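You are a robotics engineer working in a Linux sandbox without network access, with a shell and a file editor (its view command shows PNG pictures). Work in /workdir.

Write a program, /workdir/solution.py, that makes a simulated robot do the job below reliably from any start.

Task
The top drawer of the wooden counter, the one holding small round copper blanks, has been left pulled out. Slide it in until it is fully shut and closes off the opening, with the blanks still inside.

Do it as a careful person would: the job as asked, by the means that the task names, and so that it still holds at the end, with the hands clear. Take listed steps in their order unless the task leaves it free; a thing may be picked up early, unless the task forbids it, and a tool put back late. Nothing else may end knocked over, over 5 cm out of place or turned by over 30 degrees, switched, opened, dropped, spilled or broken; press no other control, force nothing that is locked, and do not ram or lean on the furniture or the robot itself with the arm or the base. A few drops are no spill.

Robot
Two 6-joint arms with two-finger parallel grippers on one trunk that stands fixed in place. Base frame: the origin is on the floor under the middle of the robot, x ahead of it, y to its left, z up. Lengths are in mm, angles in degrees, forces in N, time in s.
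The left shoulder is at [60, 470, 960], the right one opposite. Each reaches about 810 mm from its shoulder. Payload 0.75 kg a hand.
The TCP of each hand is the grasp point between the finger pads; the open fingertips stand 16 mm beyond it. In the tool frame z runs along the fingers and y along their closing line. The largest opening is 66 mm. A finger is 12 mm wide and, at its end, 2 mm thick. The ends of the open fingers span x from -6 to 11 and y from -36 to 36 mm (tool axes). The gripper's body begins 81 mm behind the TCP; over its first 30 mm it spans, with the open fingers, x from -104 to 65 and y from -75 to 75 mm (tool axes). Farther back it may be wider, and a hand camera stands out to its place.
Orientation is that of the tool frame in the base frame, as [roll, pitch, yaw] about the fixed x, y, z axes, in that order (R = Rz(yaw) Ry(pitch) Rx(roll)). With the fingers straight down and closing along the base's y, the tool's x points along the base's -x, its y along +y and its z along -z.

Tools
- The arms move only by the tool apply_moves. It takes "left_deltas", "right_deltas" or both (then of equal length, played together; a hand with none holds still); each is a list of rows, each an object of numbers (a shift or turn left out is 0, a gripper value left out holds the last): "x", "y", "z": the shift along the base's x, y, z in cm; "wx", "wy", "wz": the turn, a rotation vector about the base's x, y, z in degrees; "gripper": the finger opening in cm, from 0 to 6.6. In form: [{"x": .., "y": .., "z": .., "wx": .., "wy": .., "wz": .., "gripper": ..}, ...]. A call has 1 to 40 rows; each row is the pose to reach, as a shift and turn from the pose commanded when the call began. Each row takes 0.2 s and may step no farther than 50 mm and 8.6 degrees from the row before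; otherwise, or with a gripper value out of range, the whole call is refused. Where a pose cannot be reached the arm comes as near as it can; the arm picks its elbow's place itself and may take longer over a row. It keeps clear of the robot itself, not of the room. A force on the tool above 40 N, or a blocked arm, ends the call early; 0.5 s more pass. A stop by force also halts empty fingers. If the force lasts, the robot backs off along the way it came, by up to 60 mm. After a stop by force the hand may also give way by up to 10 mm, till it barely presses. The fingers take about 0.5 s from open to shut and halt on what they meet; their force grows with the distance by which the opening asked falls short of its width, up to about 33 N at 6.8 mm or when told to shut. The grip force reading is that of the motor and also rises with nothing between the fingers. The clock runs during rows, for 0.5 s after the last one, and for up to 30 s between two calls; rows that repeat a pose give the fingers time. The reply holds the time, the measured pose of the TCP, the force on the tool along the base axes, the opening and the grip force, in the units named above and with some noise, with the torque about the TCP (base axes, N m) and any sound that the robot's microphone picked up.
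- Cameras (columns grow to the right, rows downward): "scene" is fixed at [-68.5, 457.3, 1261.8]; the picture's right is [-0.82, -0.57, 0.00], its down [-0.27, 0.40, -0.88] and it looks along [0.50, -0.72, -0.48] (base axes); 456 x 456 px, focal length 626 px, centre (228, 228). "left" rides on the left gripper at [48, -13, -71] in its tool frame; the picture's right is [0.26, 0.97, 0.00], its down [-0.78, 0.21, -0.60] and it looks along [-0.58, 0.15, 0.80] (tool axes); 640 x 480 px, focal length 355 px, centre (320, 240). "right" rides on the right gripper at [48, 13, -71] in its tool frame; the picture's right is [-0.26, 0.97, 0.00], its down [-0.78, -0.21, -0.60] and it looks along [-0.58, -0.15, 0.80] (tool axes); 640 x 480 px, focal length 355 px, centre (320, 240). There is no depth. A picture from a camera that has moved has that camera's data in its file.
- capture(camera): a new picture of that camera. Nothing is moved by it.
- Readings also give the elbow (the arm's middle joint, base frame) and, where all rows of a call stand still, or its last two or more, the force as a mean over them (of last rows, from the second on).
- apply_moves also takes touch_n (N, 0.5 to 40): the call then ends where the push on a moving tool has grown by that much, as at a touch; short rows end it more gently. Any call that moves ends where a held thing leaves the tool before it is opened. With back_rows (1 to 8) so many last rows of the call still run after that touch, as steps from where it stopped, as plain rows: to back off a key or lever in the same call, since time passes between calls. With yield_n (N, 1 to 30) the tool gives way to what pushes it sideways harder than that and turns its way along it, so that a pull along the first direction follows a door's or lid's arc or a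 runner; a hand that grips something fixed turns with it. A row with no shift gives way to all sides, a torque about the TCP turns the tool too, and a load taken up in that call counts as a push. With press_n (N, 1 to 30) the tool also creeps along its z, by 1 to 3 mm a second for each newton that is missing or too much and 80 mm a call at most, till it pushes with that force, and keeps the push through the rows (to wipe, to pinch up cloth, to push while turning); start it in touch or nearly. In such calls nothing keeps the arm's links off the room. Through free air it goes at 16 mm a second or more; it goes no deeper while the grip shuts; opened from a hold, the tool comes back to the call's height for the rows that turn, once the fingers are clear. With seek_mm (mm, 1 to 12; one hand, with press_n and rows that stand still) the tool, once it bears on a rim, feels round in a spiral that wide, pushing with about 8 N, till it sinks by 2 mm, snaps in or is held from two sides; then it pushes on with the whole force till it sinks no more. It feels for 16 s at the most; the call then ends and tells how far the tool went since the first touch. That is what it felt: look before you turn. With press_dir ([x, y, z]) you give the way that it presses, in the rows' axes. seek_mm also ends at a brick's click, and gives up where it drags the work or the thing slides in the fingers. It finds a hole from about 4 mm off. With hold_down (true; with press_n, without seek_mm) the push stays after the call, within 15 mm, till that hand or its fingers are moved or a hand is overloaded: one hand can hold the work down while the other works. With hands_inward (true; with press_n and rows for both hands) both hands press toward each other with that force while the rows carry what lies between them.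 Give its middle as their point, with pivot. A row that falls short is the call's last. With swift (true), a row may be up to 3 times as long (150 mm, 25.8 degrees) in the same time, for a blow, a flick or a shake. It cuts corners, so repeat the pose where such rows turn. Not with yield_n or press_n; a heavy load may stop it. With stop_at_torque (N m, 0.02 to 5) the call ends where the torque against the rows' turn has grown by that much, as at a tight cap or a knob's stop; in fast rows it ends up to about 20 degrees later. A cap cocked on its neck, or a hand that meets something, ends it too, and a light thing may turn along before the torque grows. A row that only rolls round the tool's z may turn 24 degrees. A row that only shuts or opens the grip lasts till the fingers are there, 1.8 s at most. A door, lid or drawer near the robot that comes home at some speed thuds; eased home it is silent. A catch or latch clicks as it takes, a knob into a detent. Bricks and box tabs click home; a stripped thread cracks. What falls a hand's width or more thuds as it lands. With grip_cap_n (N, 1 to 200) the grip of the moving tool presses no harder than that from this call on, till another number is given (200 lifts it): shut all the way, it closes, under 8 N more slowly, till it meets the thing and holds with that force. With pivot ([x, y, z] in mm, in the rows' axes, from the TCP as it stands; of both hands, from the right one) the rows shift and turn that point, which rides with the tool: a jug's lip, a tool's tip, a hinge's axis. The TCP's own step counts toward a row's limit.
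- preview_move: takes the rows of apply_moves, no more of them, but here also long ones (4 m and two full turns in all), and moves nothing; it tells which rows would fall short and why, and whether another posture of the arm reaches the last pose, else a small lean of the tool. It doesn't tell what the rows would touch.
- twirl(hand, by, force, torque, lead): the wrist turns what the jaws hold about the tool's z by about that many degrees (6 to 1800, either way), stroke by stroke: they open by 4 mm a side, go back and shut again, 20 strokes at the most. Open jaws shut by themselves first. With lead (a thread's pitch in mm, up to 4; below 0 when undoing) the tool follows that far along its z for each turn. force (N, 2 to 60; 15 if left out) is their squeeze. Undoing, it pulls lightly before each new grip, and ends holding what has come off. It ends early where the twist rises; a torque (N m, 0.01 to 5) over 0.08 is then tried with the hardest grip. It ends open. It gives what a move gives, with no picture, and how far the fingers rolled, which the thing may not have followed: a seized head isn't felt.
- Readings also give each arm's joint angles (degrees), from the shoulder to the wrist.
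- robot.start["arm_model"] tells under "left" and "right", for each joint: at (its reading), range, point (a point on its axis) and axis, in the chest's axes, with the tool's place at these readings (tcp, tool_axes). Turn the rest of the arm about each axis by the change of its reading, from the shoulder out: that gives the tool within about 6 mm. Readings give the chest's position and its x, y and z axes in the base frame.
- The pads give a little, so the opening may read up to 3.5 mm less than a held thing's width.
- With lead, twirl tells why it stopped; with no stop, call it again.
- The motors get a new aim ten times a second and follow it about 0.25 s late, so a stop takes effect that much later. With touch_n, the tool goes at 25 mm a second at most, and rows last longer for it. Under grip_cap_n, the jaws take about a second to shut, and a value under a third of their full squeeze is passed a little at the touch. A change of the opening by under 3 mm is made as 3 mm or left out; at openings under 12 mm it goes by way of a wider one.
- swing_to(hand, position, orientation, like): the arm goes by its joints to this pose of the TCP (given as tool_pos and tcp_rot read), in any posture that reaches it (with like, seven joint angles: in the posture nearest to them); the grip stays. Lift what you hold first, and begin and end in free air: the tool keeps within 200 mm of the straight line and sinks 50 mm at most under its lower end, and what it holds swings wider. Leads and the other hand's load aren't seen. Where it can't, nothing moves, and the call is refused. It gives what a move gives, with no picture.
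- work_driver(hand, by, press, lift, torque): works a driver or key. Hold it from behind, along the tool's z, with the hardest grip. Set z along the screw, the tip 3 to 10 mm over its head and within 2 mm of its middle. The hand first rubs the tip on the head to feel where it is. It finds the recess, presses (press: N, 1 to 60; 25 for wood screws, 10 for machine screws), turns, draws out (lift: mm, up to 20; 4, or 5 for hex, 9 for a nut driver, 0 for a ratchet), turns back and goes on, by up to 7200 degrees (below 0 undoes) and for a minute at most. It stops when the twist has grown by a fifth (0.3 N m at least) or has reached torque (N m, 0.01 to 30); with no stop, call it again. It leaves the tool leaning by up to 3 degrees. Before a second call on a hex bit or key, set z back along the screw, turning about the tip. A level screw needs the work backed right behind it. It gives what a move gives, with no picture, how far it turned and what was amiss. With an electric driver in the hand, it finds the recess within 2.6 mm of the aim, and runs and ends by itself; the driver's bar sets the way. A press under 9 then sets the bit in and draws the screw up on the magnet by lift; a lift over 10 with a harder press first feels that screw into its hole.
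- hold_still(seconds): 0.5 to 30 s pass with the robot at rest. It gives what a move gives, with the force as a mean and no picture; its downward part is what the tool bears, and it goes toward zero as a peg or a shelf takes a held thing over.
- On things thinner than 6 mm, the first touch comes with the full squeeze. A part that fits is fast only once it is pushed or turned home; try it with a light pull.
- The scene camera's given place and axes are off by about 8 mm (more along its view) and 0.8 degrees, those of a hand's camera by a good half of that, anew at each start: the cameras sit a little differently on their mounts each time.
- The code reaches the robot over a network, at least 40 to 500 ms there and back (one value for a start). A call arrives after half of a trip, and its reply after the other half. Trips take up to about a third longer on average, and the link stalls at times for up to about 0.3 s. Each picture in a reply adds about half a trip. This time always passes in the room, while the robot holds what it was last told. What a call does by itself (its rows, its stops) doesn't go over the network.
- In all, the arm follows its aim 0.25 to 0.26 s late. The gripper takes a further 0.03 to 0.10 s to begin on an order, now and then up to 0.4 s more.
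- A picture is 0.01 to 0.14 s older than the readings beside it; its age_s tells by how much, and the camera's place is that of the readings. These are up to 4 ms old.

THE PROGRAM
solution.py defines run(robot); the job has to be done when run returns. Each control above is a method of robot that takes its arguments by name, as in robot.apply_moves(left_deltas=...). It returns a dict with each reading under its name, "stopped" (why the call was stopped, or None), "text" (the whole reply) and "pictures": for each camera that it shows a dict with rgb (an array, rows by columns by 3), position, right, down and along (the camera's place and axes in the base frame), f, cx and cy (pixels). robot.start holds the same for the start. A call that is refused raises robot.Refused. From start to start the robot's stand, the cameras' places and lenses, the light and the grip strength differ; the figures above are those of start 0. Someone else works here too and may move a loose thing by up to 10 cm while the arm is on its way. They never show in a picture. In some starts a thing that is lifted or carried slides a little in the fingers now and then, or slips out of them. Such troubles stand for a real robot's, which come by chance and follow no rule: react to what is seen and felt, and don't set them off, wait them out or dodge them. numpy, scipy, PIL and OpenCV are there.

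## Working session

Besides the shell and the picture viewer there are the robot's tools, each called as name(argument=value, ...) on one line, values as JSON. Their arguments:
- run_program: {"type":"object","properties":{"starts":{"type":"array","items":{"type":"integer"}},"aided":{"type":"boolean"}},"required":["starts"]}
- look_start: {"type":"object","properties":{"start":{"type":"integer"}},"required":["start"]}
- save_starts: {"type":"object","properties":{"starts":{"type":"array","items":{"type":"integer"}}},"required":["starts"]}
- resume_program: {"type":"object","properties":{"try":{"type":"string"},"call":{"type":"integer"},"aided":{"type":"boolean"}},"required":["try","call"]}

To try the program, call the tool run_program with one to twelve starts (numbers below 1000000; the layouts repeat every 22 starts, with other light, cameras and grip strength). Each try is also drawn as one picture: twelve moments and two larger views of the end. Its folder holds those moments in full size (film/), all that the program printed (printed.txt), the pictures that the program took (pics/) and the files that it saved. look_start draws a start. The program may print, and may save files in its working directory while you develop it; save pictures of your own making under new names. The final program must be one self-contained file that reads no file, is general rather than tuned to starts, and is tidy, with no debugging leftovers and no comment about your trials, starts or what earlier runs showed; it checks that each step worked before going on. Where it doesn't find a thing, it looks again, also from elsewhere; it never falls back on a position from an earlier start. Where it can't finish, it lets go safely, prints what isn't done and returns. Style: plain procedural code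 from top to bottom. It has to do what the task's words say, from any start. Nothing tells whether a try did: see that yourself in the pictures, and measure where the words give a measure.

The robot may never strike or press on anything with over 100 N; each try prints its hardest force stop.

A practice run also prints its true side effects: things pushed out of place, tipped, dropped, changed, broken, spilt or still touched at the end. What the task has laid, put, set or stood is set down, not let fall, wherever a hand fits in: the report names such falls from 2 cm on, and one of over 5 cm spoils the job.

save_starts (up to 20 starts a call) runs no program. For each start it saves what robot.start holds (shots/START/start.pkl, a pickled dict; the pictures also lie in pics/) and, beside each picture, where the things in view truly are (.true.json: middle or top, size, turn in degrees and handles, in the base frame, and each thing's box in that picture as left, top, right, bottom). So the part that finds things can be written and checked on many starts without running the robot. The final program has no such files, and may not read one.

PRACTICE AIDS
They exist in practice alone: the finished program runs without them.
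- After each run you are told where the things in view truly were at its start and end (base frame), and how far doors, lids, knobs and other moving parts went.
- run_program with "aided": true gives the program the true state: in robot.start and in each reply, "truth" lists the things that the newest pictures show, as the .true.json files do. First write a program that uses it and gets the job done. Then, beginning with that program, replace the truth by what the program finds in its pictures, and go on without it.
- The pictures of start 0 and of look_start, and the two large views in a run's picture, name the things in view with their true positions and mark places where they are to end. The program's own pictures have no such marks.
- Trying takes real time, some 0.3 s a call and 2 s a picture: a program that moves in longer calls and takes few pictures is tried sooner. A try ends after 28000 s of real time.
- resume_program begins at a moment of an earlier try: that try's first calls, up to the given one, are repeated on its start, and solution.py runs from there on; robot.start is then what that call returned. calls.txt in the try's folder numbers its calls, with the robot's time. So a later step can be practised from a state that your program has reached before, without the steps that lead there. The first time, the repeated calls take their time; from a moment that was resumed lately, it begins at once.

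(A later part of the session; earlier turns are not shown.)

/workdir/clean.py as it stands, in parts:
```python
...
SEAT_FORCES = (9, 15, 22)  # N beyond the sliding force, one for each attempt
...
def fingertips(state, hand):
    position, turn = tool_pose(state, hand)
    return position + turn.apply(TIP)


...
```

run_program(starts=[28,4,100,101])

```text
start 28: the program ran to its end; ended at 42 s after 20 calls; force stops 0; side effects: none; picture: runs/005_start28/film.png
truly, at the start (base frame, mm): middle top drawer middle [543.0, 0.0, 757.0], slid to 180.0 (shut 0.0, open 400.0); copper blank middle [470.0, 140.0, 727.0], turned -90.0 degrees; copper blank middle [478.0, 95.0, 727.0], turned -90.0 degrees; copper blank middle [470.0, 50.0, 727.0], turned -90.0 degrees; firing fork middle [620.0, 215.0, 911.0], turned -86.0 degrees; copper blank middle [478.0, 5.0, 727.0], turned -90.0 degrees; star disc middle [470.0, -100.0, 728.0], turned -90.0 degrees; firing rack middle [670.0, -190.0, 942.0], turned -90.0 degrees; firebrick middle [670.0, -190.0, 916.0], turned -90.0 degrees
truly, at the end (base frame, mm): middle top drawer middle [723.0, 0.0, 757.0], slid to -0.0 (shut 0.0, open 400.0); firing fork middle [620.0, 215.0, 911.0], turned -86.0 degrees; trivet middle [677.0, -190.0, 959.0], turned -90.0 degrees; firing rack middle [670.0, -190.0, 942.0], turned -90.0 degrees
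truly, parts that move: middle top drawer slides from 0 (shut) to 400 (open) mm: 180 at the start, -0 to 180 on the way, -0 at the end; left top drawer slides from 0 (shut) to 400 (open) mm: 0 at the start, 0 to 0 on the way, 0 at the end
Drawer: front_x 361, top_z 859, counter_x 507, blanks 2, middle_y 2, width 413
Done: the drawer is shut, within 0.0 mm of its neighbour.

start 4: the program ran to its end; ended at 48 s after 20 calls; force stops 0; side effects: none; picture: runs/005_start4/film.png
truly, at the start (base frame, mm): middle top drawer middle [493.0, -50.0, 757.0], slid to 180.0 (shut 0.0, open 400.0); trivet middle [627.0, -240.0, 959.0], turned -90.0 degrees; firing rack middle [620.0, -240.0, 942.0], turned -90.0 degrees; firebrick middle [620.0, -240.0, 916.0], turned -90.0 degrees; star disc middle [420.0, -150.0, 728.0], turned -90.0 degrees; copper blank middle [420.0, 90.0, 727.0], turned -90.0 degrees; copper blank middle [428.0, 45.0, 727.0], turned -90.0 degrees; copper blank middle [420.0, 0.0, 727.0], turned -90.0 degrees; copper blank middle [428.0, -45.0, 727.0], turned -90.0 degrees; firing fork middle [570.0, 165.0, 911.0], turned -86.0 degrees; firebrick scrap middle [770.0, 8.0, 902.0], turned -70.0 degrees
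truly, at the end (base frame, mm): middle top drawer middle [673.0, -50.0, 757.0], slid to -0.0 (shut 0.0, open 400.0); firing fork middle [570.0, 165.0, 911.0], turned -86.0 degrees; trivet middle [627.0, -240.0, 959.0], turned -90.0 degrees; firing rack middle [620.0, -240.0, 942.0], turned -90.0 degrees; firebrick middle [620.0, -240.0, 916.0], turned -90.0 degrees; star disc middle [602.0, -150.0, 728.0], turned -90.0 degrees; kiln power switch middle [628.0, -500.0, 958.0], turned to -0.0 degrees (shut 0.0, open 24.0)
truly, parts that move: middle top drawer slides from 0 (shut) to 400 (open) mm: 180 at the start, -0 to 180 on the way, -0 at the end; right top drawer slides from 0 (shut) to 400 (open) mm: 0 at the start, 0 to 0 on the way, 0 at the end; kiln power switch turns from 0 (shut) to 24 (open) degrees: -0 at the start, -0 to -0 on the way, -0 at the end
Drawer: front_x 315, top_z 859, counter_x 465, blanks 4, middle_y -45, width 425
Done: the drawer is shut, within 1.3 mm of its neighbour.

start 100: the program ran to its end; ended at 45 s after 20 calls; force stops 0; side effects: none; picture: runs/005_start100/film.png
truly, at the start (base frame, mm): middle top drawer middle [543.0, 0.0, 757.0], slid to 180.0 (shut 0.0, open 400.0); copper blank middle [470.0, 140.0, 727.0], turned -90.0 degrees; copper blank middle [478.0, 95.0, 727.0], turned -90.0 degrees; firing fork middle [620.0, 215.0, 911.0], turned -86.0 degrees; copper blank middle [470.0, 50.0, 727.0], turned -90.0 degrees; copper blank middle [478.0, 5.0, 727.0], turned -90.0 degrees; star disc middle [470.0, -100.0, 728.0], turned -90.0 degrees; trivet middle [677.0, -190.0, 959.0], turned -90.0 degrees; firing rack middle [670.0, -190.0, 942.0], turned -90.0 degrees; firebrick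 middle [670.0, -190.0, 916.0], turned -90.0 degrees
truly, at the end (base frame, mm): middle top drawer middle [723.0, 0.0, 757.0], slid to -0.0 (shut 0.0, open 400.0); firing fork middle [620.0, 215.0, 911.0], turned -86.0 degrees; trivet middle [677.0, -190.0, 959.0], turned -90.0 degrees; firing rack middle [670.0, -190.0, 942.0], turned -90.0 degrees
truly, parts that move: middle top drawer slides from 0 (shut) to 400 (open) mm: 180 at the start, -0 to 180 on the way, -0 at the end; center drawer slides from 0 (shut) to 400 (open) mm: 0 at the start, 0 to 0 on the way, 0 at the end; left top drawer slides from 0 (shut) to 400 (open) mm: 0 at the start, 0 to 0 on the way, 0 at the end
Drawer: front_x 364, top_z 860, counter_x 510, blanks 2, middle_y 4, width 418
Done: the drawer is shut, within 1.4 mm of its neighbour.

start 101: the program ran to its end; ended at 41 s after 20 calls; force stops 0; side effects: none; picture: runs/005_start101/film.png
truly, at the start (base frame, mm): middle top drawer middle [493.0, -50.0, 757.0], slid to 180.0 (shut 0.0, open 400.0); firing rack middle [620.0, -240.0, 942.0], turned -90.0 degrees; firebrick middle [620.0, -240.0, 916.0], turned -90.0 degrees; star disc middle [420.0, -150.0, 728.0], turned -90.0 degrees; copper blank middle [420.0, 90.0, 727.0], turned -90.0 degrees; copper blank middle [428.0, 45.0, 727.0], turned -90.0 degrees; copper blank middle [420.0, 0.0, 727.0], turned -90.0 degrees; kiln power switch middle [628.0, -500.0, 958.0], turned to -0.0 degrees (shut 0.0, open 24.0); copper blank middle [428.0, -45.0, 727.0], turned -90.0 degrees; firing fork middle [570.0, 165.0, 911.0], turned -86.0 degrees; right top drawer middle [673.0, -550.0, 757.0], slid to 0.0 (shut 0.0, open 400.0); kiln door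 middle [622.0, -620.0, 1147.0], turned to 0.0 degrees (shut 0.0, open 120.0); firebrick scrap middle [770.0, 8.0, 902.0], turned -70.0 degrees
truly, at the end (base frame, mm): middle top drawer middle [673.0, -50.0, 757.0], slid to -0.0 (shut 0.0, open 400.0); firing fork middle [570.0, 165.0, 911.0], turned -86.0 degrees; trivet middle [627.0, -240.0, 959.0], turned -90.0 degrees; firing rack middle [620.0, -240.0, 942.0], turned -90.0 degrees; firebrick middle [620.0, -240.0, 916.0], turned -90.0 degrees; kiln power switch middle [628.0, -500.0, 958.0], turned to -0.0 degrees (shut 0.0, open 24.0); star disc middle [605.0, -150.0, 728.0], turned -90.0 degrees
truly, parts that move: middle top drawer slides from 0 (shut) to 400 (open) mm: 180 at the start, -0 to 180 on the way, -0 at the end; kiln power switch turns from 0 (shut) to 24 (open) degrees: -0 at the start, -0 to -0 on the way, -0 at the end; right top drawer slides from 0 (shut) to 400 (open) mm: 0 at the start, 0 to 0 on the way, 0 at the end; kiln door turns from 0 (shut) to 120 (open) degrees: 0 at the start, 0 to 0 on the way, 0 at the end
Drawer: front_x 318, top_z 864, counter_x 466, blanks 4, middle_y -45, width 422
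Done: the drawer is shut, within 0.0 mm of its neighbour.
```

```bash
cd /workdir; cat runs/005_start101/log.txt; for i in 28 4 100; do grep -E "n40|stopped|thud" runs/005_start$i/log.txt; done; ls runs/005_start101/film
```

```text
2.8 left n11 tip [ 297.  129. 1011.] rot [179.3, 4.4, 179.7] F [11.4, -15.6, 5.1]  
2.8 right n11 tip [ 295. -131. 1016.] rot [-179.8, 5.3, -179.9] F [-6.2, -12.2, -6.5]  
5.4 left n7 tip [ 189.  129. 1019.] rot [179.9, 5.8, -179.9] F [5.5, -15.8, 6.2]  
5.4 right n7 tip [ 193. -127. 1008.] rot [-178.5, 5.1, -179.8] F [5.6, 16.8, 5.4]  
8.6 left n10 tip [ 250.  301. 1020.] rot [-178.8, 4.7, -179.6] F [7.5, -9.8, 4.7]  
10.6 right n7 tip [ 250. -173.  926.] rot [179.7, 19.5, -179.3] F [4.2, 16.5, 0.3]  
15.7 right n23 tip [ 255. -172.  838.] rot [177.9, 21.0, 178.9] F [0.6, 3.4, 7.1]  
18.3 right n10 tip [ 283. -177.  821.] rot [-179.2, 20.6, 180.0] F [-6.4, -10.8, 3.5]  
20.9 right n10 tip [ 323. -169.  821.] rot [179.9, 32.0, -179.9] F [-6.9, -5.9, 6.6]  
23.2 right n9 tip [ 359. -167.  819.] rot [178.9, 44.4, -179.9] F [-2.1, 3.8, 5.6]  
25.6 right n9 tip [ 389. -174.  810.] rot [-179.0, 55.4, -179.0] F [-7.9, -7.4, 7.2]  
28.2 right n10 tip [ 429. -175.  805.] rot [-179.8, 66.8, 179.8] F [-10.1, -10.0, 11.0]  
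29.5 right n4 tip [ 437. -175.  805.] rot [-179.3, 67.9, -179.6] F [-10.0, -11.2, 9.6]  
34.7 right n40 tip [ 477. -173.  806.] rot [-179.4, 68.2, -179.7] F [-0.9, 0.3, 0.4] thud stopped in row 23 (right hand): the force on the tool changed by as much as was asked; the commanded pose now lies on the row's line, as far along as the tool got
36.8 right n8 tip [ 389. -174.  807.] rot [-178.9, 54.2, -179.7] F [5.9, 13.0, -10.8]  
38.9 right n7 tip [ 386. -171.  917.] rot [-179.0, 53.3, -178.8] F [1.4, -2.0, -10.8]  
41.2 right n9 tip [ 275. -260.  965.] rot [178.2, 36.8, 178.2] F [7.0, 13.1, -0.6]  
34.8 left n40 tip [521. 127. 801.] rot [179.6, 68.3, -179.9] F [1.3, -1.6, -0.7] thud stopped in row 22 (left hand): the force on the tool changed by as much as was asked; the commanded pose now lies on the row's line, as far along as the tool got
40.1 right n40 tip [ 482. -174.  800.] rot [-179.8, 68.1, 179.7] F [2.1, 4.0, -2.5] thud stopped in row 26 (right hand): the force on the tool changed by as much as was asked; the commanded pose now lies on the row's line, as far along as the tool got
37.4 left n40 tip [531. 129. 803.] rot [-178.8, 68.1, -178.7] F [1.1, -2.4, 0.9] thud stopped in row 27 (left hand): the force on the tool changed by as much as was asked; the commanded pose now lies on the row's line, as far along as the tool got
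00_0s.png
01_5s.png
02_5s.png
03_11s.png
04_16s.png
05_21s.png
06_21s.png
07_28s.png
08_35s.png
09_41s.png
10_41s.png
11_41s.png
```

View /workdir/runs/005_start28/film.png

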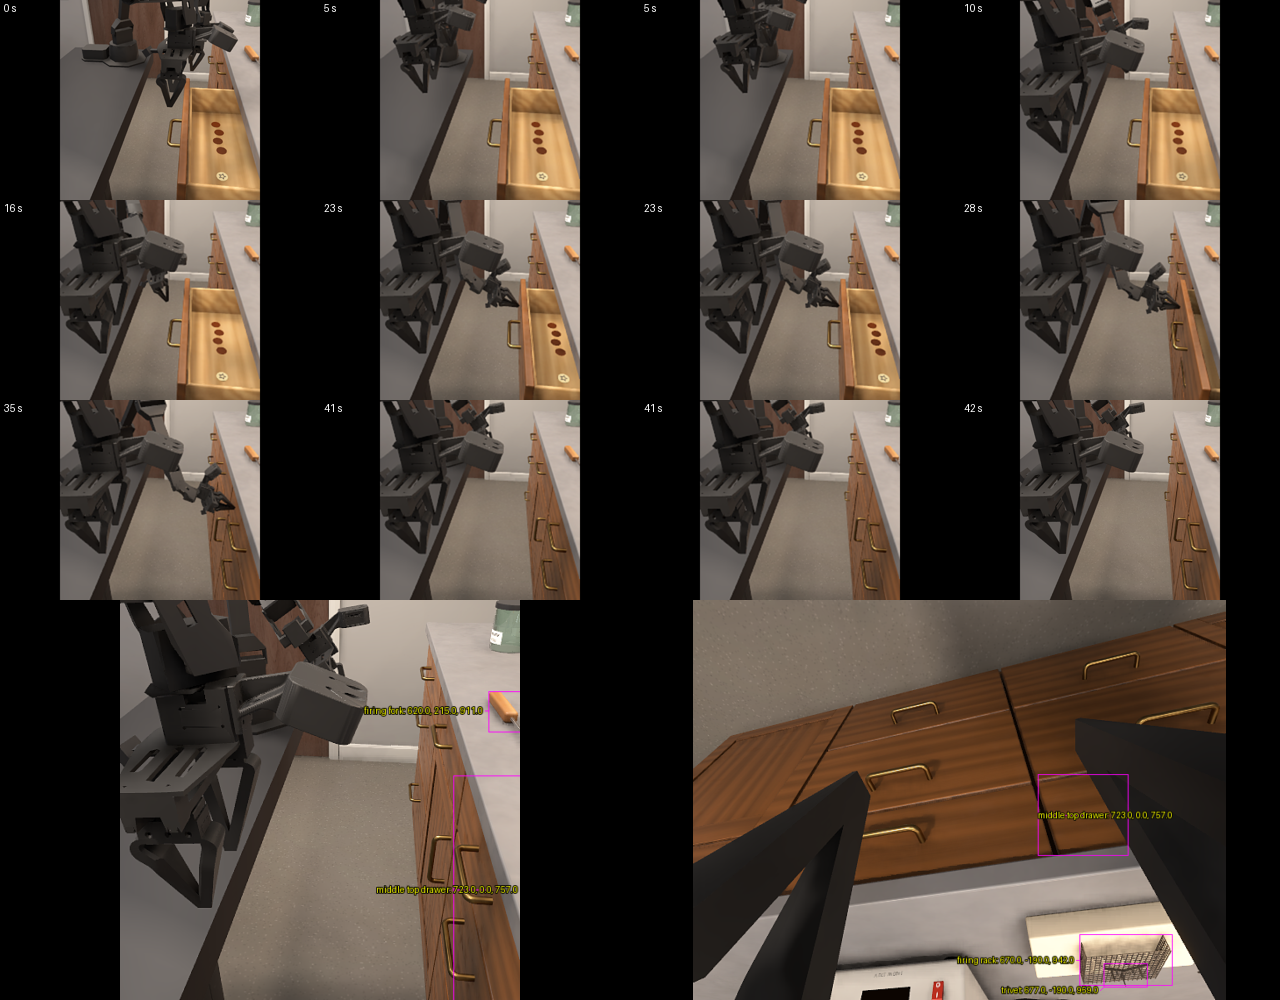

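```bash
cd /workdir && ls && cat clean.py && cat dbg_tail.py
```

```text
clean.py
data.py
dbg_tail.py
err.py
explore.py
g.png
geo.py
info.py
m_left0.png
m_left1.png
m_right0.png
m_right1.png
m_scene0.png
m_scene1.png
mk.py
mont.py
per.py
pics
runs
shots
solution.py
start0
t1.py
t2.py
t3.py
v.png
v2.png
"""Slide the pulled-out drawer shut with closed fingertips and check that it ends flush.

Lengths are in mm, angles in degrees, in the robot's base frame. The robot faces the
counter, so the drawer's front runs along y and the drawer shuts along x.
"""
import cv2
import numpy as np
from scipy import ndimage
from scipy.spatial.transform import Rotation

SIDE = {"left": 1, "right": -1}
TIP = np.array([0.0, 0.0, 16.0])  # the fingertips in the tool frame
OPEN, CLOSED = 6.6, 0.0           # finger openings, cm

# Fingertip places (x, outward y, z) above the robot's own stand.
LOOK_PLACES = [(295, 130, 1015), (190, 130, 1015), (330, 200, 1060),
               (210, 200, 1060), (370, 130, 1060), (160, 130, 970)]
REST_PLACE = (250, 300, 1015)
LOOK_TILT = 5

# The fingers point steeply down while the hand is by the stand, and nearly ahead once
# there is room, so that the hand stays clear of the overhanging countertop.
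PUSH_X = (285, 430)
PUSH_TILT = (20, 68)
PUSH_BELOW_TOP = (38, 58)
STANDOFF = 65          # from the inner edge of the drawer's front to where the fingers go down
SEAT_FORCES = (9, 15, 22)  # N beyond the sliding force, one for each attempt
FLUSH = 5              # how far the handle may stand out from its neighbour's

# Pictures are redrawn so that every line along y becomes a row. A row is a bearing from
# straight down toward x; a column is y per unit of distance in the x-z plane.
BEARINGS = np.radians(np.arange(-10, 75, 0.15))
SLANTS = np.arange(-1.8, 1.8, 0.003)
UNSEEN, GREY, BROWN, YELLOW = range(4)


# ---------------------------------------------------------------- seeing

def sort_colours(rgb):
    """Label the pixels GREY, BROWN (fronts, copper) or YELLOW (pale wood, brass)."""
    soft = cv2.GaussianBlur(rgb.astype(np.float32), (0, 0), 1.2) + 1
    bright = soft.max(axis=2)
    neutral = soft[(np.ptp(soft, axis=2) < 0.3 * bright) & (bright > 60) & (bright < 240)]
    if len(neutral):
        soft /= np.median(neutral / neutral.mean(axis=1, keepdims=True), axis=0)
    red, green, blue = np.moveaxis(soft, 2, 0)
    warm = red - blue > np.maximum(0.25 * red, 12)
    yellow = green - blue > 0.52 * (red - blue)
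    return np.where(warm, np.where(yellow, YELLOW, BROWN), GREY).astype(np.uint8)


def true_axes(picture, labels):
    """The camera's axes, turned so that the furniture's edges run along x, y and z."""
    axes = np.array([picture["right"], picture["down"], picture["along"]])
    grey = cv2.cvtColor(picture["rgb"], cv2.COLOR_RGB2GRAY)
    fingers = ndimage.binary_opening((cv2.blur(grey, (5, 5)) < 65) & (labels == GREY), iterations=10)
    on_wood = (ndimage.binary_dilation(labels != GREY, iterations=4)
               & ~ndimage.binary_dilation(fingers, iterations=8))
    found = cv2.createLineSegmentDetector().detect(grey)[0]
    if found is None:
        return axes
    ends = found.reshape(-1, 2, 2)
    length = np.linalg.norm(ends[:, 0] - ends[:, 1], axis=1)
    column, row = np.clip(ends.mean(axis=1), 0, np.array(grey.shape[::-1]) - 1).astype(int).T
    keep = (length > 25) & on_wood[row, column]
    if not keep.any():
        return axes
    flat = (ends[keep] - [picture["cx"], picture["cy"]]) / picture["f"]
    rays = np.dstack([flat, np.ones(flat.shape[:2])]) @ axes
    normals = np.cross(rays[:, 0], rays[:, 1])
    normals /= np.linalg.norm(normals, axis=1, keepdims=True)
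    turn = Rotation.identity()
    for tolerance in np.radians(np.geomspace(6, 0.5, 14)):
        turned = turn.apply(normals)
        direction = np.eye(3)[np.abs(turned).argmin(axis=1)]
        miss = (turned * direction).sum(axis=1)
        weight = np.minimum(length[keep], 200) / 8 / (1 + (miss / tolerance) ** 2)
        system = np.vstack([np.cross(turned, direction) * weight[:, None], np.eye(3)])
        wanted = -np.concatenate([miss * weight, turn.as_rotvec()])
        turn = Rotation.from_rotvec(np.linalg.lstsq(system, wanted, rcond=None)[0]) * turn
    return turn.apply(axes)


def take_view(robot, hand):
    """The hand camera's place, and its colour labels over BEARINGS and SLANTS."""
    picture = robot.capture(camera=hand)["pictures"][hand]
    labels = sort_colours(picture["rgb"])
    bearing, slant = np.meshgrid(BEARINGS, SLANTS, indexing="ij")
    rays = np.dstack([np.sin(bearing), slant, -np.cos(bearing)]) @ true_axes(picture, labels).T
    pixels = picture["f"] * rays[..., :2] / np.maximum(rays[..., 2:], 0.05)
    pixels += [picture["cx"] - 0.5, picture["cy"] - 0.5]
    view = cv2.remap(labels, pixels.astype(np.float32), None, cv2.INTER_NEAREST, borderValue=UNSEEN)
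    return np.array(picture["position"]), view


def edge_row(before, after, span=8):
    """The row of the longest straight edge between two masks, or None."""
    votes = np.convolve((before[:-span] & after[span:]).sum(axis=1), np.ones(span) / span)
    return int(votes.argmax()) if votes.max() > 50 else None


def countertop_row(view):
    """The row at which the countertop's lower front edge hides the wood, or None."""
    return edge_row(view >= BROWN, view == GREY)


def drawer_inside(view):
    """The mask of the open drawer's pale inside, or None."""
    filled = ndimage.binary_fill_holes(view == YELLOW).astype(np.uint8)
    patches, count = ndimage.label(cv2.morphologyEx(filled, cv2.MORPH_OPEN, np.ones((25, 25))))
    if count == 0:
        return None
    return patches == 1 + np.bincount(patches.ravel())[1:].argmax()


def count_blanks(view, inside):
    """How many round copper patches lie on the pale wood."""
    patches, _ = ndimage.label(inside & (view == BROWN))
    shapes = [patches[box] > 0 for box in ndimage.find_objects(patches)]
    return sum(s.size > 150 and s.mean() > 0.65 and max(s.shape) < 2 * min(s.shape) for s in shapes)


def triangulate(sightings):
    """The (x, z) of a line along y from one camera's (place, row) pairs, or None."""
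    while len(sightings) >= 2:
        bearing = BEARINGS[[row for _, row in sightings]]
        if np.ptp(bearing) < np.radians(5):
            break
        normals = np.column_stack([np.cos(bearing), np.sin(bearing)])
        offsets = (normals * [camera[::2] for camera, _ in sightings]).sum(axis=1)
        point = np.linalg.lstsq(normals, offsets, rcond=None)[0]
        miss = np.abs(normals @ point - offsets)
        if miss.max() < 6:
            return point
        sightings = [s for i, s in enumerate(sightings) if i != miss.argmax()]
    return None


def agreed_line(sightings):
    """The mean of both hands' triangulations of a line; None unless they agree."""
    left, right = (triangulate(sightings[hand]) for hand in SIDE)
    if left is None or right is None or np.linalg.norm(left - right) > 45:
        return None
    return (left + right) / 2


def measure_drawer(views):
    """The open drawer's geometry from (hand, camera place, view) triples, or None."""
    fronts, counters = {hand: [] for hand in SIDE}, {hand: [] for hand in SIDE}
    spans, blanks = [], 0
    for hand, camera, view in views:
        row = countertop_row(view)
        if row is not None:
            counters[hand].append((camera, row))
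        inside = drawer_inside(view)
        row = None if inside is None else edge_row((view == BROWN) & ~inside, inside)
        if row is not None:
            fronts[hand].append((camera, row))
            spans.append((camera, SLANTS[inside.any(axis=0)][[0, -1]]))
            blanks = max(blanks, count_blanks(view, inside))
    front, counter = agreed_line(fronts), agreed_line(counters)
    if front is None or counter is None:
        return None
    sides = [camera[1] + slants * np.linalg.norm(front - camera[::2]) for camera, slants in spans]
    just_below_countertop = abs(counter[1] - front[1]) < 50
    if not just_below_countertop or front[0] > counter[0] or np.ptp(sides) < 200:
        return None
    return {"front_x": front[0], "top_z": front[1], "counter_x": counter[0], "blanks": blanks,
            "middle_y": (np.min(sides) + np.max(sides)) / 2, "width": np.ptp(sides)}


def handle_lead(camera, view, drawer):
    """How far the drawer's handle stands out beyond its neighbour's, or None."""
    limit = countertop_row(view)
    if limit is None:
        return None
    drop = camera[2] - (drawer["top_z"] - PUSH_BELOW_TOP[1])
    patches, _ = ndimage.label(ndimage.binary_closing(view[:limit] == YELLOW, iterations=2))
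    own, others = [], []
    for number, (rows, columns) in enumerate(ndimage.find_objects(patches), start=1):
        shape = patches[rows, columns] == number
        if shape.shape[1] < max(50, shape.shape[0]):
            continue
        bar = BEARINGS[rows.start + int(np.median(shape.argmax(axis=0)))]
        y = camera[1] + SLANTS[columns].mean() * drop / np.cos(bar)
        ours = abs(y - drawer["middle_y"]) < drawer["width"] / 2
        (own if ours else others).append(drop * np.tan(bar))
    if not own or not others:
        return None
    lead = max(others) - max(own)
    return lead if lead > -3 * FLUSH else None


# ---------------------------------------------------------------- moving

def tool_pose(state, hand):
    turn = Rotation.from_euler("xyz", state[hand + "_tcp_rot"], degrees=True)
    return np.array(state[hand + "_tool_pos"]), turn


def fingertips(state, hand):
    position, turn = tool_pose(state, hand)
    return position + turn.apply(TIP)


def move(robot, state, goals, tilt, gripper, step=25, **options):
    """Take each hand's fingertips straight to its goal, tilted forward from straight down."""
    goal_turn = Rotation.from_euler("xyz", [180, tilt, 180], degrees=True)
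    changes, count = {}, 1
    for hand, goal in goals.items():
        position, turn = tool_pose(state, hand)
        shift = goal - goal_turn.apply(TIP) - position
        twist = (goal_turn * turn.inv()).as_rotvec(degrees=True)
        changes[hand] = np.concatenate([shift / 10, twist])
        count = max(count, np.linalg.norm(shift) / step, np.linalg.norm(twist) / 5)
    count = min(int(np.ceil(count)), 38)
    shares = np.minimum(np.arange(1, count + 3) / count, 1)
    for hand, change in changes.items():
        options[hand + "_deltas"] = [
            dict(zip(("x", "y", "z", "wx", "wy", "wz"), (change * share).tolist()), gripper=gripper)
            for share in shares]
    return robot.apply_moves(**options)


def mirrored(place, hands=SIDE):
    return {hand: np.array(place) * [1, SIDE[hand], 1] for hand in hands}


def push_pose(x, y, drawer):
    """The fingertips' place and the tilt for pushing on the drawer's front at x."""
    z = drawer["top_z"] - np.interp(x, PUSH_X, PUSH_BELOW_TOP)
    return np.array([x, y, z]), np.interp(x, PUSH_X, PUSH_TILT)


# ---------------------------------------------------------------- the steps

def find_drawer(robot, state):
    """Look with both hands from one place after another till the drawer is measured."""
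    views, drawer = [], None
    for place in LOOK_PLACES:
        state = move(robot, state, mirrored(place), LOOK_TILT, OPEN)
        views += [(hand, *take_view(robot, hand)) for hand in SIDE]
        drawer = measure_drawer(views) or drawer
        if drawer and drawer["blanks"]:
            break
    return state, drawer


def push_home(robot, state, hand, drawer, seat_force):
    """Push beside the handle till the drawer stops, then draw back.

    Also returns the x at which the fingertips were stopped, or None if they never pushed.
    """
    y = drawer["middle_y"] + SIDE[hand] * 0.3 * drawer["width"]
    x = drawer["front_x"] - STANDOFF
    start, tilt = push_pose(x, y, drawer)
    above = np.array([x, y, drawer["top_z"] + 60])
    state = move(robot, state, {hand: above}, tilt, CLOSED)
    if not state["stopped"]:
        state = move(robot, state, {hand: start}, tilt, CLOSED, step=5, touch_n=20)
    if np.linalg.norm(fingertips(state, hand) - start) > 20:
        print("The fingers did not get down in front of the drawer:", state["stopped"])
        return move(robot, state, {hand: above}, tilt, CLOSED), None

    # Slide till the front is nearly under the countertop.
    ease_from = drawer["counter_x"] - 30
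    while x < ease_from:
        x = min(x + 35, ease_from)
        goal, tilt = push_pose(x, y, drawer)
        state = move(robot, state, {hand: goal}, tilt, CLOSED, step=5)
        if state["stopped"] or fingertips(state, hand)[0] < x - 25:
            print("The drawer jammed on its way in:", state["stopped"])
            break
    else:
        # Creep the rest of the way, till the front takes the seating force.
        for length in (76, 40):
            goal = fingertips(state, hand) + [length, 0, 0]
            state = move(robot, state, {hand: goal}, tilt, CLOSED, step=2, touch_n=seat_force)
            if state["stopped"]:
                break

    reached = fingertips(state, hand)
    back, tilt = push_pose(max(reached[0] - 90, start[0]), y, drawer)
    state = move(robot, state, {hand: back}, tilt, CLOSED, step=15)
    back[2] = above[2]
    return move(robot, state, {hand: back}, tilt, CLOSED), reached[0]


def measure_lead(robot, state, hand, drawer):
    """Look at the drawer's handle and its neighbour's, from elsewhere if need be."""
    for back, outward, up, tilt in ((195, 0.52, 85, 36), (200, 0.58, 130, 36), (220, 0.45, 70, 32)):
        place = np.array([drawer["counter_x"] - back,
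                          drawer["middle_y"] + SIDE[hand] * outward * drawer["width"],
                          drawer["top_z"] + up])
        state = move(robot, state, {hand: place}, tilt, OPEN)
        lead = handle_lead(*take_view(robot, hand), drawer)
        if lead is not None:
            break
    return state, lead


def run(robot):
    state, drawer = robot.start, None
    verdict = "Not done: the open drawer was not found."
    try:
        for seat_force in SEAT_FORCES:
            state, seen = find_drawer(robot, state)
            drawer = seen or drawer
            if drawer is None:
                break
            print("Drawer:", ", ".join(f"{name} {value:.0f}" for name, value in drawer.items()))
            hand, idle = ("left", "right") if drawer["middle_y"] >= 0 else ("right", "left")
            state = move(robot, state, mirrored(REST_PLACE, [idle]), LOOK_TILT, OPEN)
            state, stop_x = push_home(robot, state, hand, drawer, seat_force)
            verdict = "Not done: the drawer could not be confirmed as fully shut."
            if stop_x is None:
                continue
            drawer["front_x"] = min(stop_x, drawer["counter_x"] + 20)
            state, lead = measure_lead(robot, state, hand, drawer)
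            if lead is not None and lead < FLUSH:
                verdict = f"Done: the drawer is shut, within {abs(lead):.1f} mm of its neighbour."
                break
            print("The drawer's handle is not seen level with its neighbour's; lead:", lead)
    except robot.Refused as refusal:
        verdict = f"Not done: a move was refused ({refusal})."
    print(verdict)


_run = run
class _Log:
    def __init__(self, r): self.r = r; self.start = r.start; self.Refused = r.Refused; self.lines = []
    def capture(self, **k): return self.r.capture(**k)
    def apply_moves(self, **k):
        s = self.r.apply_moves(**k)
        for h in SIDE:
            if h + "_deltas" in k:
                self.lines.append(f"{s['clock']} {h} n{len(k[h+'_deltas'])} tip {np.round(fingertips(s,h))} rot {s[h+'_tcp_rot']} F {s[h+'_force']} {s.get('heard') or ''} {s['stopped'] or ''}")
        return s
def run(robot):
    L = _Log(robot)
    try: _run(L)
    finally: open("log.txt", "w").write("\n".join(L.lines) + "\n")
```

```bash
cd /workdir && python3 - <<'E'
s=open('clean.py').read()
old='''    if np.linalg.norm(fingertips(state, hand) - start) > 20:
'''
new='''    if np.linalg.norm(fingertips(state, hand) - start) > (15 if state["stopped"] else 30):
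'''
assert old in s
open('clean.py','w').write(s.replace(old,new))
s=open('clean.py').read()
# temporary variant: the first creep is cut short so that the drawer stays ajar
t=s.replace("for length in (76, 40):","for length in ((8,) if seat_force == SEAT_FORCES[0] else (76, 40)):")
assert t!=s
open('solution.py','w').write(t+open('dbg_tail.py').read())
E
```

```text
(no output)
```

run_program(starts=[102,103,104])

```text
start 102: the program ran to its end; ended at 87 s after 52 calls; force stops 0; side effects: none; picture: runs/006_start102/film.png
truly, at the start (base frame, mm): middle top drawer middle [493.0, 0.0, 757.0], slid to 180.0 (shut 0.0, open 400.0); copper blank middle [420.0, 140.0, 727.0], turned -90.0 degrees; copper blank middle [428.0, 95.0, 727.0], turned -90.0 degrees; trivet middle [627.0, -190.0, 959.0], turned -90.0 degrees; firing rack middle [620.0, -190.0, 942.0], turned -90.0 degrees; copper blank middle [420.0, 50.0, 727.0], turned -90.0 degrees; firebrick middle [620.0, -190.0, 916.0], turned -90.0 degrees; star disc middle [420.0, -100.0, 728.0], turned -90.0 degrees; copper blank middle [428.0, 5.0, 727.0], turned -90.0 degrees; firing fork middle [570.0, 215.0, 911.0], turned -86.0 degrees; firebrick scrap middle [770.0, 58.0, 902.0], turned -70.0 degrees
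truly, at the end (base frame, mm): middle top drawer middle [673.0, 0.0, 757.0], slid to -0.0 (shut 0.0, open 400.0); firing fork middle [570.0, 215.0, 911.0], turned -86.0 degrees; trivet middle [627.0, -190.0, 959.0], turned -90.0 degrees; firing rack middle [620.0, -190.0, 942.0], turned -90.0 degrees; firebrick middle [620.0, -190.0, 916.0], turned -90.0 degrees; kiln power switch middle [628.0, -450.0, 958.0], turned to -0.0 degrees (shut 0.0, open 24.0)
truly, parts that move: middle top drawer slides from 0 (shut) to 400 (open) mm: 180 at the start, -0 to 180 on the way, -0 at the end; center drawer slides from 0 (shut) to 400 (open) mm: 0 at the start, 0 to 0 on the way, 0 at the end; kiln power switch turns from 0 (shut) to 24 (open) degrees: -0 at the start, -0 to -0 on the way, -0 at the end; right top drawer slides from 0 (shut) to 400 (open) mm: 0 at the start, 0 to 0 on the way, 0 at the end
Drawer: front_x 317, top_z 859, counter_x 467, blanks 4, middle_y -6, width 417
The drawer's handle is not seen level with its neighbour's; lead: 37.23940684679201
Drawer: front_x 445, top_z 859, counter_x 467, blanks 4, middle_y -6, width 417
Done: the drawer is shut, within 1.3 mm of its neighbour.

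start 103: the program ran to its end; ended at 92 s after 52 calls; force stops 0; side effects: none; picture: runs/006_start103/film.png
truly, at the start (base frame, mm): middle top drawer middle [543.0, 0.0, 757.0], slid to 180.0 (shut 0.0, open 400.0); copper blank middle [470.0, 140.0, 727.0], turned -90.0 degrees; copper blank middle [478.0, 95.0, 727.0], turned -90.0 degrees; copper blank middle [470.0, 50.0, 727.0], turned -90.0 degrees; copper blank middle [478.0, 5.0, 727.0], turned -90.0 degrees; firing fork middle [620.0, 215.0, 911.0], turned -86.0 degrees; star disc middle [470.0, -100.0, 728.0], turned -90.0 degrees; trivet middle [677.0, -190.0, 959.0], turned -90.0 degrees; firing rack middle [670.0, -190.0, 942.0], turned -90.0 degrees; firebrick middle [670.0, -190.0, 916.0], turned -90.0 degrees; firebrick scrap middle [820.0, 58.0, 902.0], turned -70.0 degrees
truly, at the end (base frame, mm): middle top drawer middle [723.0, 0.0, 757.0], slid to -0.0 (shut 0.0, open 400.0); firing fork middle [620.0, 215.0, 911.0], turned -86.0 degrees; trivet middle [677.0, -190.0, 959.0], turned -90.0 degrees; firing rack middle [670.0, -190.0, 942.0], turned -90.0 degrees
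truly, parts that move: middle top drawer slides from 0 (shut) to 400 (open) mm: 180 at the start, -0 to 180 on the way, -0 at the end; center drawer slides from 0 (shut) to 400 (open) mm: 0 at the start, 0 to 0 on the way, 0 at the end; kiln power switch turns from 0 (shut) to 24 (open) degrees: -0 at the start, -0 to -0 on the way, -0 at the end; left top drawer slides from 0 (shut) to 400 (open) mm: 0 at the start, 0 to 0 on the way, 0 at the end
Drawer: front_x 372, top_z 854, counter_x 517, blanks 3, middle_y 5, width 422
The drawer's handle is not seen level with its neighbour's; lead: 43.55749838307338
Drawer: front_x 495, top_z 854, counter_x 517, blanks 3, middle_y 5, width 422
Done: the drawer is shut, within 1.4 mm of its neighbour.

start 104: the program ran to its end; ended at 108 s after 52 calls; force stops 0; side effects: none; picture: runs/006_start104/film.png
truly, at the start (base frame, mm): middle top drawer middle [493.0, -50.0, 757.0], slid to 180.0 (shut 0.0, open 400.0); firebrick middle [620.0, -240.0, 916.0], turned -90.0 degrees; firing rack middle [620.0, -240.0, 942.0], turned -90.0 degrees; copper blank middle [420.0, 90.0, 727.0], turned -90.0 degrees; star disc middle [420.0, -150.0, 728.0], turned -90.0 degrees; copper blank middle [428.0, 45.0, 727.0], turned -90.0 degrees; firing fork middle [570.0, 165.0, 911.0], turned -86.0 degrees; copper blank middle [420.0, 0.0, 727.0], turned -90.0 degrees; copper blank middle [428.0, -45.0, 727.0], turned -90.0 degrees; firebrick scrap middle [770.0, 8.0, 902.0], turned -70.0 degrees; right top drawer middle [673.0, -550.0, 757.0], slid to 0.0 (shut 0.0, open 400.0)
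truly, at the end (base frame, mm): middle top drawer middle [673.0, -50.0, 757.0], slid to -0.0 (shut 0.0, open 400.0); firing fork middle [570.0, 165.0, 911.0], turned -86.0 degrees; trivet middle [627.0, -240.0, 959.0], turned -90.0 degrees; firing rack middle [620.0, -240.0, 942.0], turned -90.0 degrees; firebrick middle [620.0, -240.0, 916.0], turned -90.0 degrees
truly, parts that move: middle top drawer slides from 0 (shut) to 400 (open) mm: 180 at the start, -0 to 180 on the way, -0 at the end; right top drawer slides from 0 (shut) to 400 (open) mm: 0 at the start, 0 to 0 on the way, 0 at the end; center drawer slides from 0 (shut) to 400 (open) mm: 0 at the start, 0 to 0 on the way, 0 at the end; kiln power switch turns from 0 (shut) to 24 (open) degrees: -0 at the start, -0 to -0 on the way, -0 at the end
Drawer: front_x 317, top_z 860, counter_x 470, blanks 4, middle_y -43, width 427
The drawer's handle is not seen level with its neighbour's; lead: 34.35839334895516
Drawer: front_x 448, top_z 860, counter_x 470, blanks 4, middle_y -43, width 427
Done: the drawer is shut, within 0.0 mm of its neighbour.
```

View /workdir/runs/006_start104/film.png

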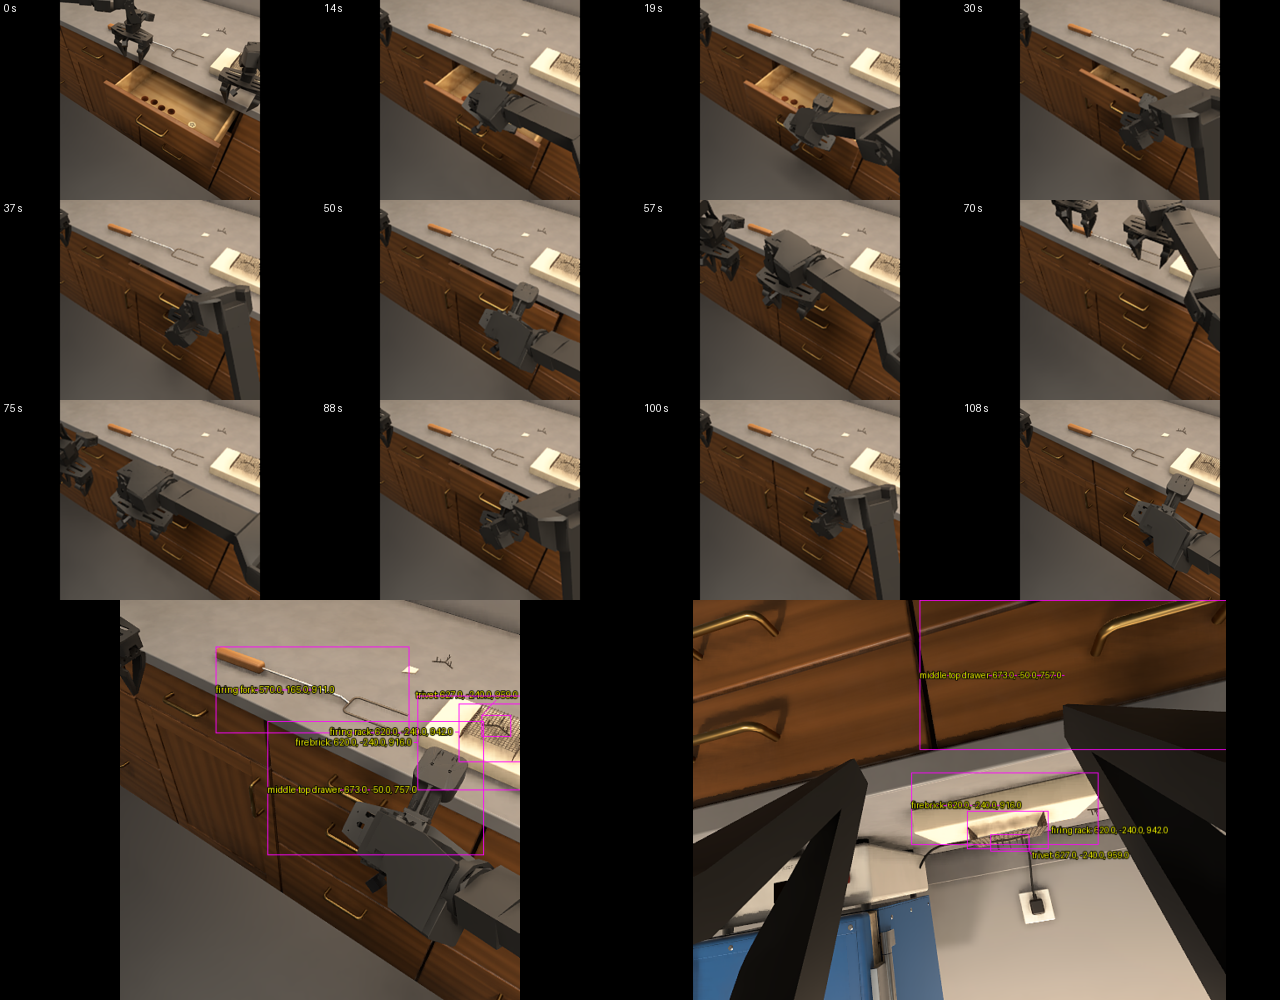

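```bash
cd /workdir && cat runs/006_start104/log.txt | cut -c1-170; ls runs/006_start104 runs/006_start104/pics
```

```text
3.1 left n12 tip [ 299.  126. 1012.] rot [179.4, 4.8, 179.8] F [10.2, -14.7, 2.5]  
3.1 right n12 tip [ 298. -132. 1010.] rot [-179.1, 4.7, -179.8] F [-2.9, -7.8, -8.5]  
7.0 left n7 tip [ 189.  131. 1018.] rot [179.7, 5.3, -179.9] F [6.3, -14.4, 4.3]  
7.0 right n7 tip [ 192. -127. 1017.] rot [-179.5, 5.9, 179.9] F [6.2, 15.2, 5.3]  
11.4 left n10 tip [ 250.  300. 1021.] rot [-179.0, 5.3, -179.9] F [6.9, -9.7, 5.0]  
13.7 right n7 tip [ 248. -173.  921.] rot [179.7, 19.6, -179.3] F [4.7, 14.3, -0.3]  
19.0 right n22 tip [ 253. -170.  833.] rot [178.8, 20.5, 179.3] F [-0.8, 0.7, 5.7]  
21.8 right n10 tip [ 284. -175.  819.] rot [-180.0, 20.5, 179.7] F [-6.2, -9.9, 3.6]  
24.7 right n10 tip [ 321. -170.  818.] rot [-179.4, 32.0, -179.3] F [-7.3, -8.5, 4.8]  
27.4 right n9 tip [ 358. -165.  814.] rot [178.4, 44.1, 179.5] F [-2.2, 2.3, 6.6]  
30.1 right n9 tip [ 390. -173.  805.] rot [-179.2, 55.4, -179.0] F [-7.8, -4.9, 7.3]  
32.9 right n10 tip [ 427. -174.  802.] rot [-179.3, 66.7, -179.6] F [-10.3, -8.6, 9.5]  
35.0 right n5 tip [ 440. -174.  801.] rot [-179.5, 68.0, -179.9] F [-10.2, -9.2, 8.0]  
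37.3 right n7 tip [ 448. -173.  801.] rot [179.5, 68.2, 179.5] F [-9.1, -7.7, 6.0]  
39.8 right n8 tip [ 362. -174.  805.] rot [-178.4, 44.4, -179.6] F [5.5, 9.7, -9.5]  
42.0 right n7 tip [ 356. -172.  916.] rot [-179.4, 43.5, -179.3] F [1.3, 0.0, -9.1]  
44.5 right n8 tip [ 279. -258.  956.] rot [178.4, 36.6, 178.9] F [6.4, 11.1, -1.5]  
46.9 right n4 tip [ 267. -292.  988.] rot [179.8, 36.0, 180.0] F [2.3, 7.5, -2.8]  
49.7 right n6 tip [ 249. -242.  934.] rot [-179.8, 32.4, 179.7] F [-2.5, -11.0, -2.0]  
53.3 left n10 tip [ 295.  132. 1014.] rot [-179.7, 4.9, 179.8] F [-7.3, 13.4, -6.7]  
53.3 right n10 tip [ 295. -125. 1014.] rot [179.8, 5.1, 179.9] F [-10.1, -12.9, -7.7]  
57.1 left n7 tip [ 191.  126. 1009.] rot [179.0, 4.7, 180.0] F [5.4, -14.7, 1.9]  
57.1 right n7 tip [ 193. -127. 1007.] rot [-178.7, 4.4, -179.9] F [6.3, 15.6, 5.5]  
61.2 left n9 tip [ 328.  202. 1066.] rot [-178.9, 5.4, -180.0] F [-10.4, 9.6, -9.5]  
61.2 right n9 tip [ 326. -202. 1069.] rot [178.7, 5.3, 179.7] F [-11.6, -9.6, -10.1]  
65.2 left n7 tip [ 215.  197. 1056.] rot [179.5, 4.6, -179.8] F [6.8, -11.6, 5.0]  
65.2 right n7 tip [ 215. -197. 1057.] rot [-179.6, 4.8, -179.9] F [7.2, 12.2, 4.0]  
69.6 left n9 tip [ 365.  133. 1061.] rot [-179.6, 5.4, -180.0] F [-13.0, 14.8, -10.5]  
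69.6 right n9 tip [ 365. -132. 1062.] rot [179.6, 5.3, 179.8] F [-13.9, -15.2, -11.6]  
74.3 left n11 tip [161. 131. 968.] rot [178.8, 5.1, 179.9] F [4.4, -14.0, 2.4]  
74.3 right n11 tip [ 161. -131.  963.] rot [-178.9, 4.7, -179.9] F [4.9, 16.6, 2.0]  
78.9 left n10 tip [ 250.  296. 1019.] rot [-179.3, 5.0, 179.9] F [7.3, -8.8, 3.2]  
82.1 right n12 tip [ 383. -168.  932.] rot [178.2, 52.9, 179.6] F [-1.1, 2.0, 5.2]  
88.4 right n27 tip [ 383. -172.  808.] rot [179.7, 52.5, -179.7] F [1.0, 2.2, 4.8]  
91.1 right n9 tip [ 416. -175.  801.] rot [-177.9, 63.4, -178.2] F [-4.5, -8.4, 7.5]  
93.3 right n7 tip [ 439. -170.  801.] rot [179.4, 68.0, 179.5] F [-4.7, -7.1, 7.4]  
99.6 right n40 tip [ 484. -169.  802.] rot [179.8, 68.0, 179.9] F [-0.7, -0.6, 2.4] thud stopped in row 27 (right hand): the force on the tool changed by as much as was a
102.1 right n8 tip [ 395. -174.  804.] rot [-178.8, 56.3, -179.4] F [5.1, 9.5, -10.7]  
104.3 right n7 tip [ 392. -171.  915.] rot [-178.4, 55.2, -178.4] F [0.5, -1.8, -9.0]  
107.0 right n9 tip [ 279. -259.  958.] rot [178.3, 37.0, 178.2] F [7.2, 10.3, -1.2]  
runs/006_start104:
calls.txt
film
film.png
log.txt
pics
printed.txt
solution.py

runs/006_start104/pics:
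000_left.json
000_left.png
000_right.json
000_right.png
000_scene.json
000_scene.png
002_left.json
002_left.png
003_right.json
003_right.png
006_left.json
006_left.png
007_right.json
007_right.png
027_right.json
027_right.png
029_right.json
029_right.png
032_right.json
032_right.png
034_left.json
034_left.png
035_right.json
035_right.png
038_left.json
038_left.png
039_right.json
039_right.png
041_left.json
041_left.png
042_right.json
042_right.png
045_left.json
045_left.png
046_right.json
046_right.png
049_left.json
049_left.png
050_right.json
050_right.png
052_left.json
052_left.png
054_right.json
054_right.png
068_right.json
068_right.png
```

```bash
cd /workdir && python3 - <<'E'
s=open('clean.py').read()
old='''print("The drawer's handle is not seen level with its neighbour's; lead:", lead)'''
new='''print("The drawer's handle is not seen level with its neighbour's.")'''
assert old in s
open('clean.py','w').write(s.replace(old,new))
E
cp clean.py solution.py && python3 -c "import solution" && grep -n "open(\|_Log\|truth" solution.py; tail -28 solution.py
```

```text
    return state, lead


def run(robot):
    state, drawer = robot.start, None
    verdict = "Not done: the open drawer was not found."
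    try:
        for seat_force in SEAT_FORCES:
            state, seen = find_drawer(robot, state)
            drawer = seen or drawer
            if drawer is None:
                break
            print("Drawer:", ", ".join(f"{name} {value:.0f}" for name, value in drawer.items()))
            hand, idle = ("left", "right") if drawer["middle_y"] >= 0 else ("right", "left")
            state = move(robot, state, mirrored(REST_PLACE, [idle]), LOOK_TILT, OPEN)
            state, stop_x = push_home(robot, state, hand, drawer, seat_force)
            verdict = "Not done: the drawer could not be confirmed as fully shut."
            if stop_x is None:
                continue
            drawer["front_x"] = min(stop_x, drawer["counter_x"] + 20)
            state, lead = measure_lead(robot, state, hand, drawer)
            if lead is not None and lead < FLUSH:
                verdict = f"Done: the drawer is shut, within {abs(lead):.1f} mm of its neighbour."
                break
            print("The drawer's handle is not seen level with its neighbour's.")
    except robot.Refused as refusal:
        verdict = f"Not done: a move was refused ({refusal})."
    print(verdict)
```

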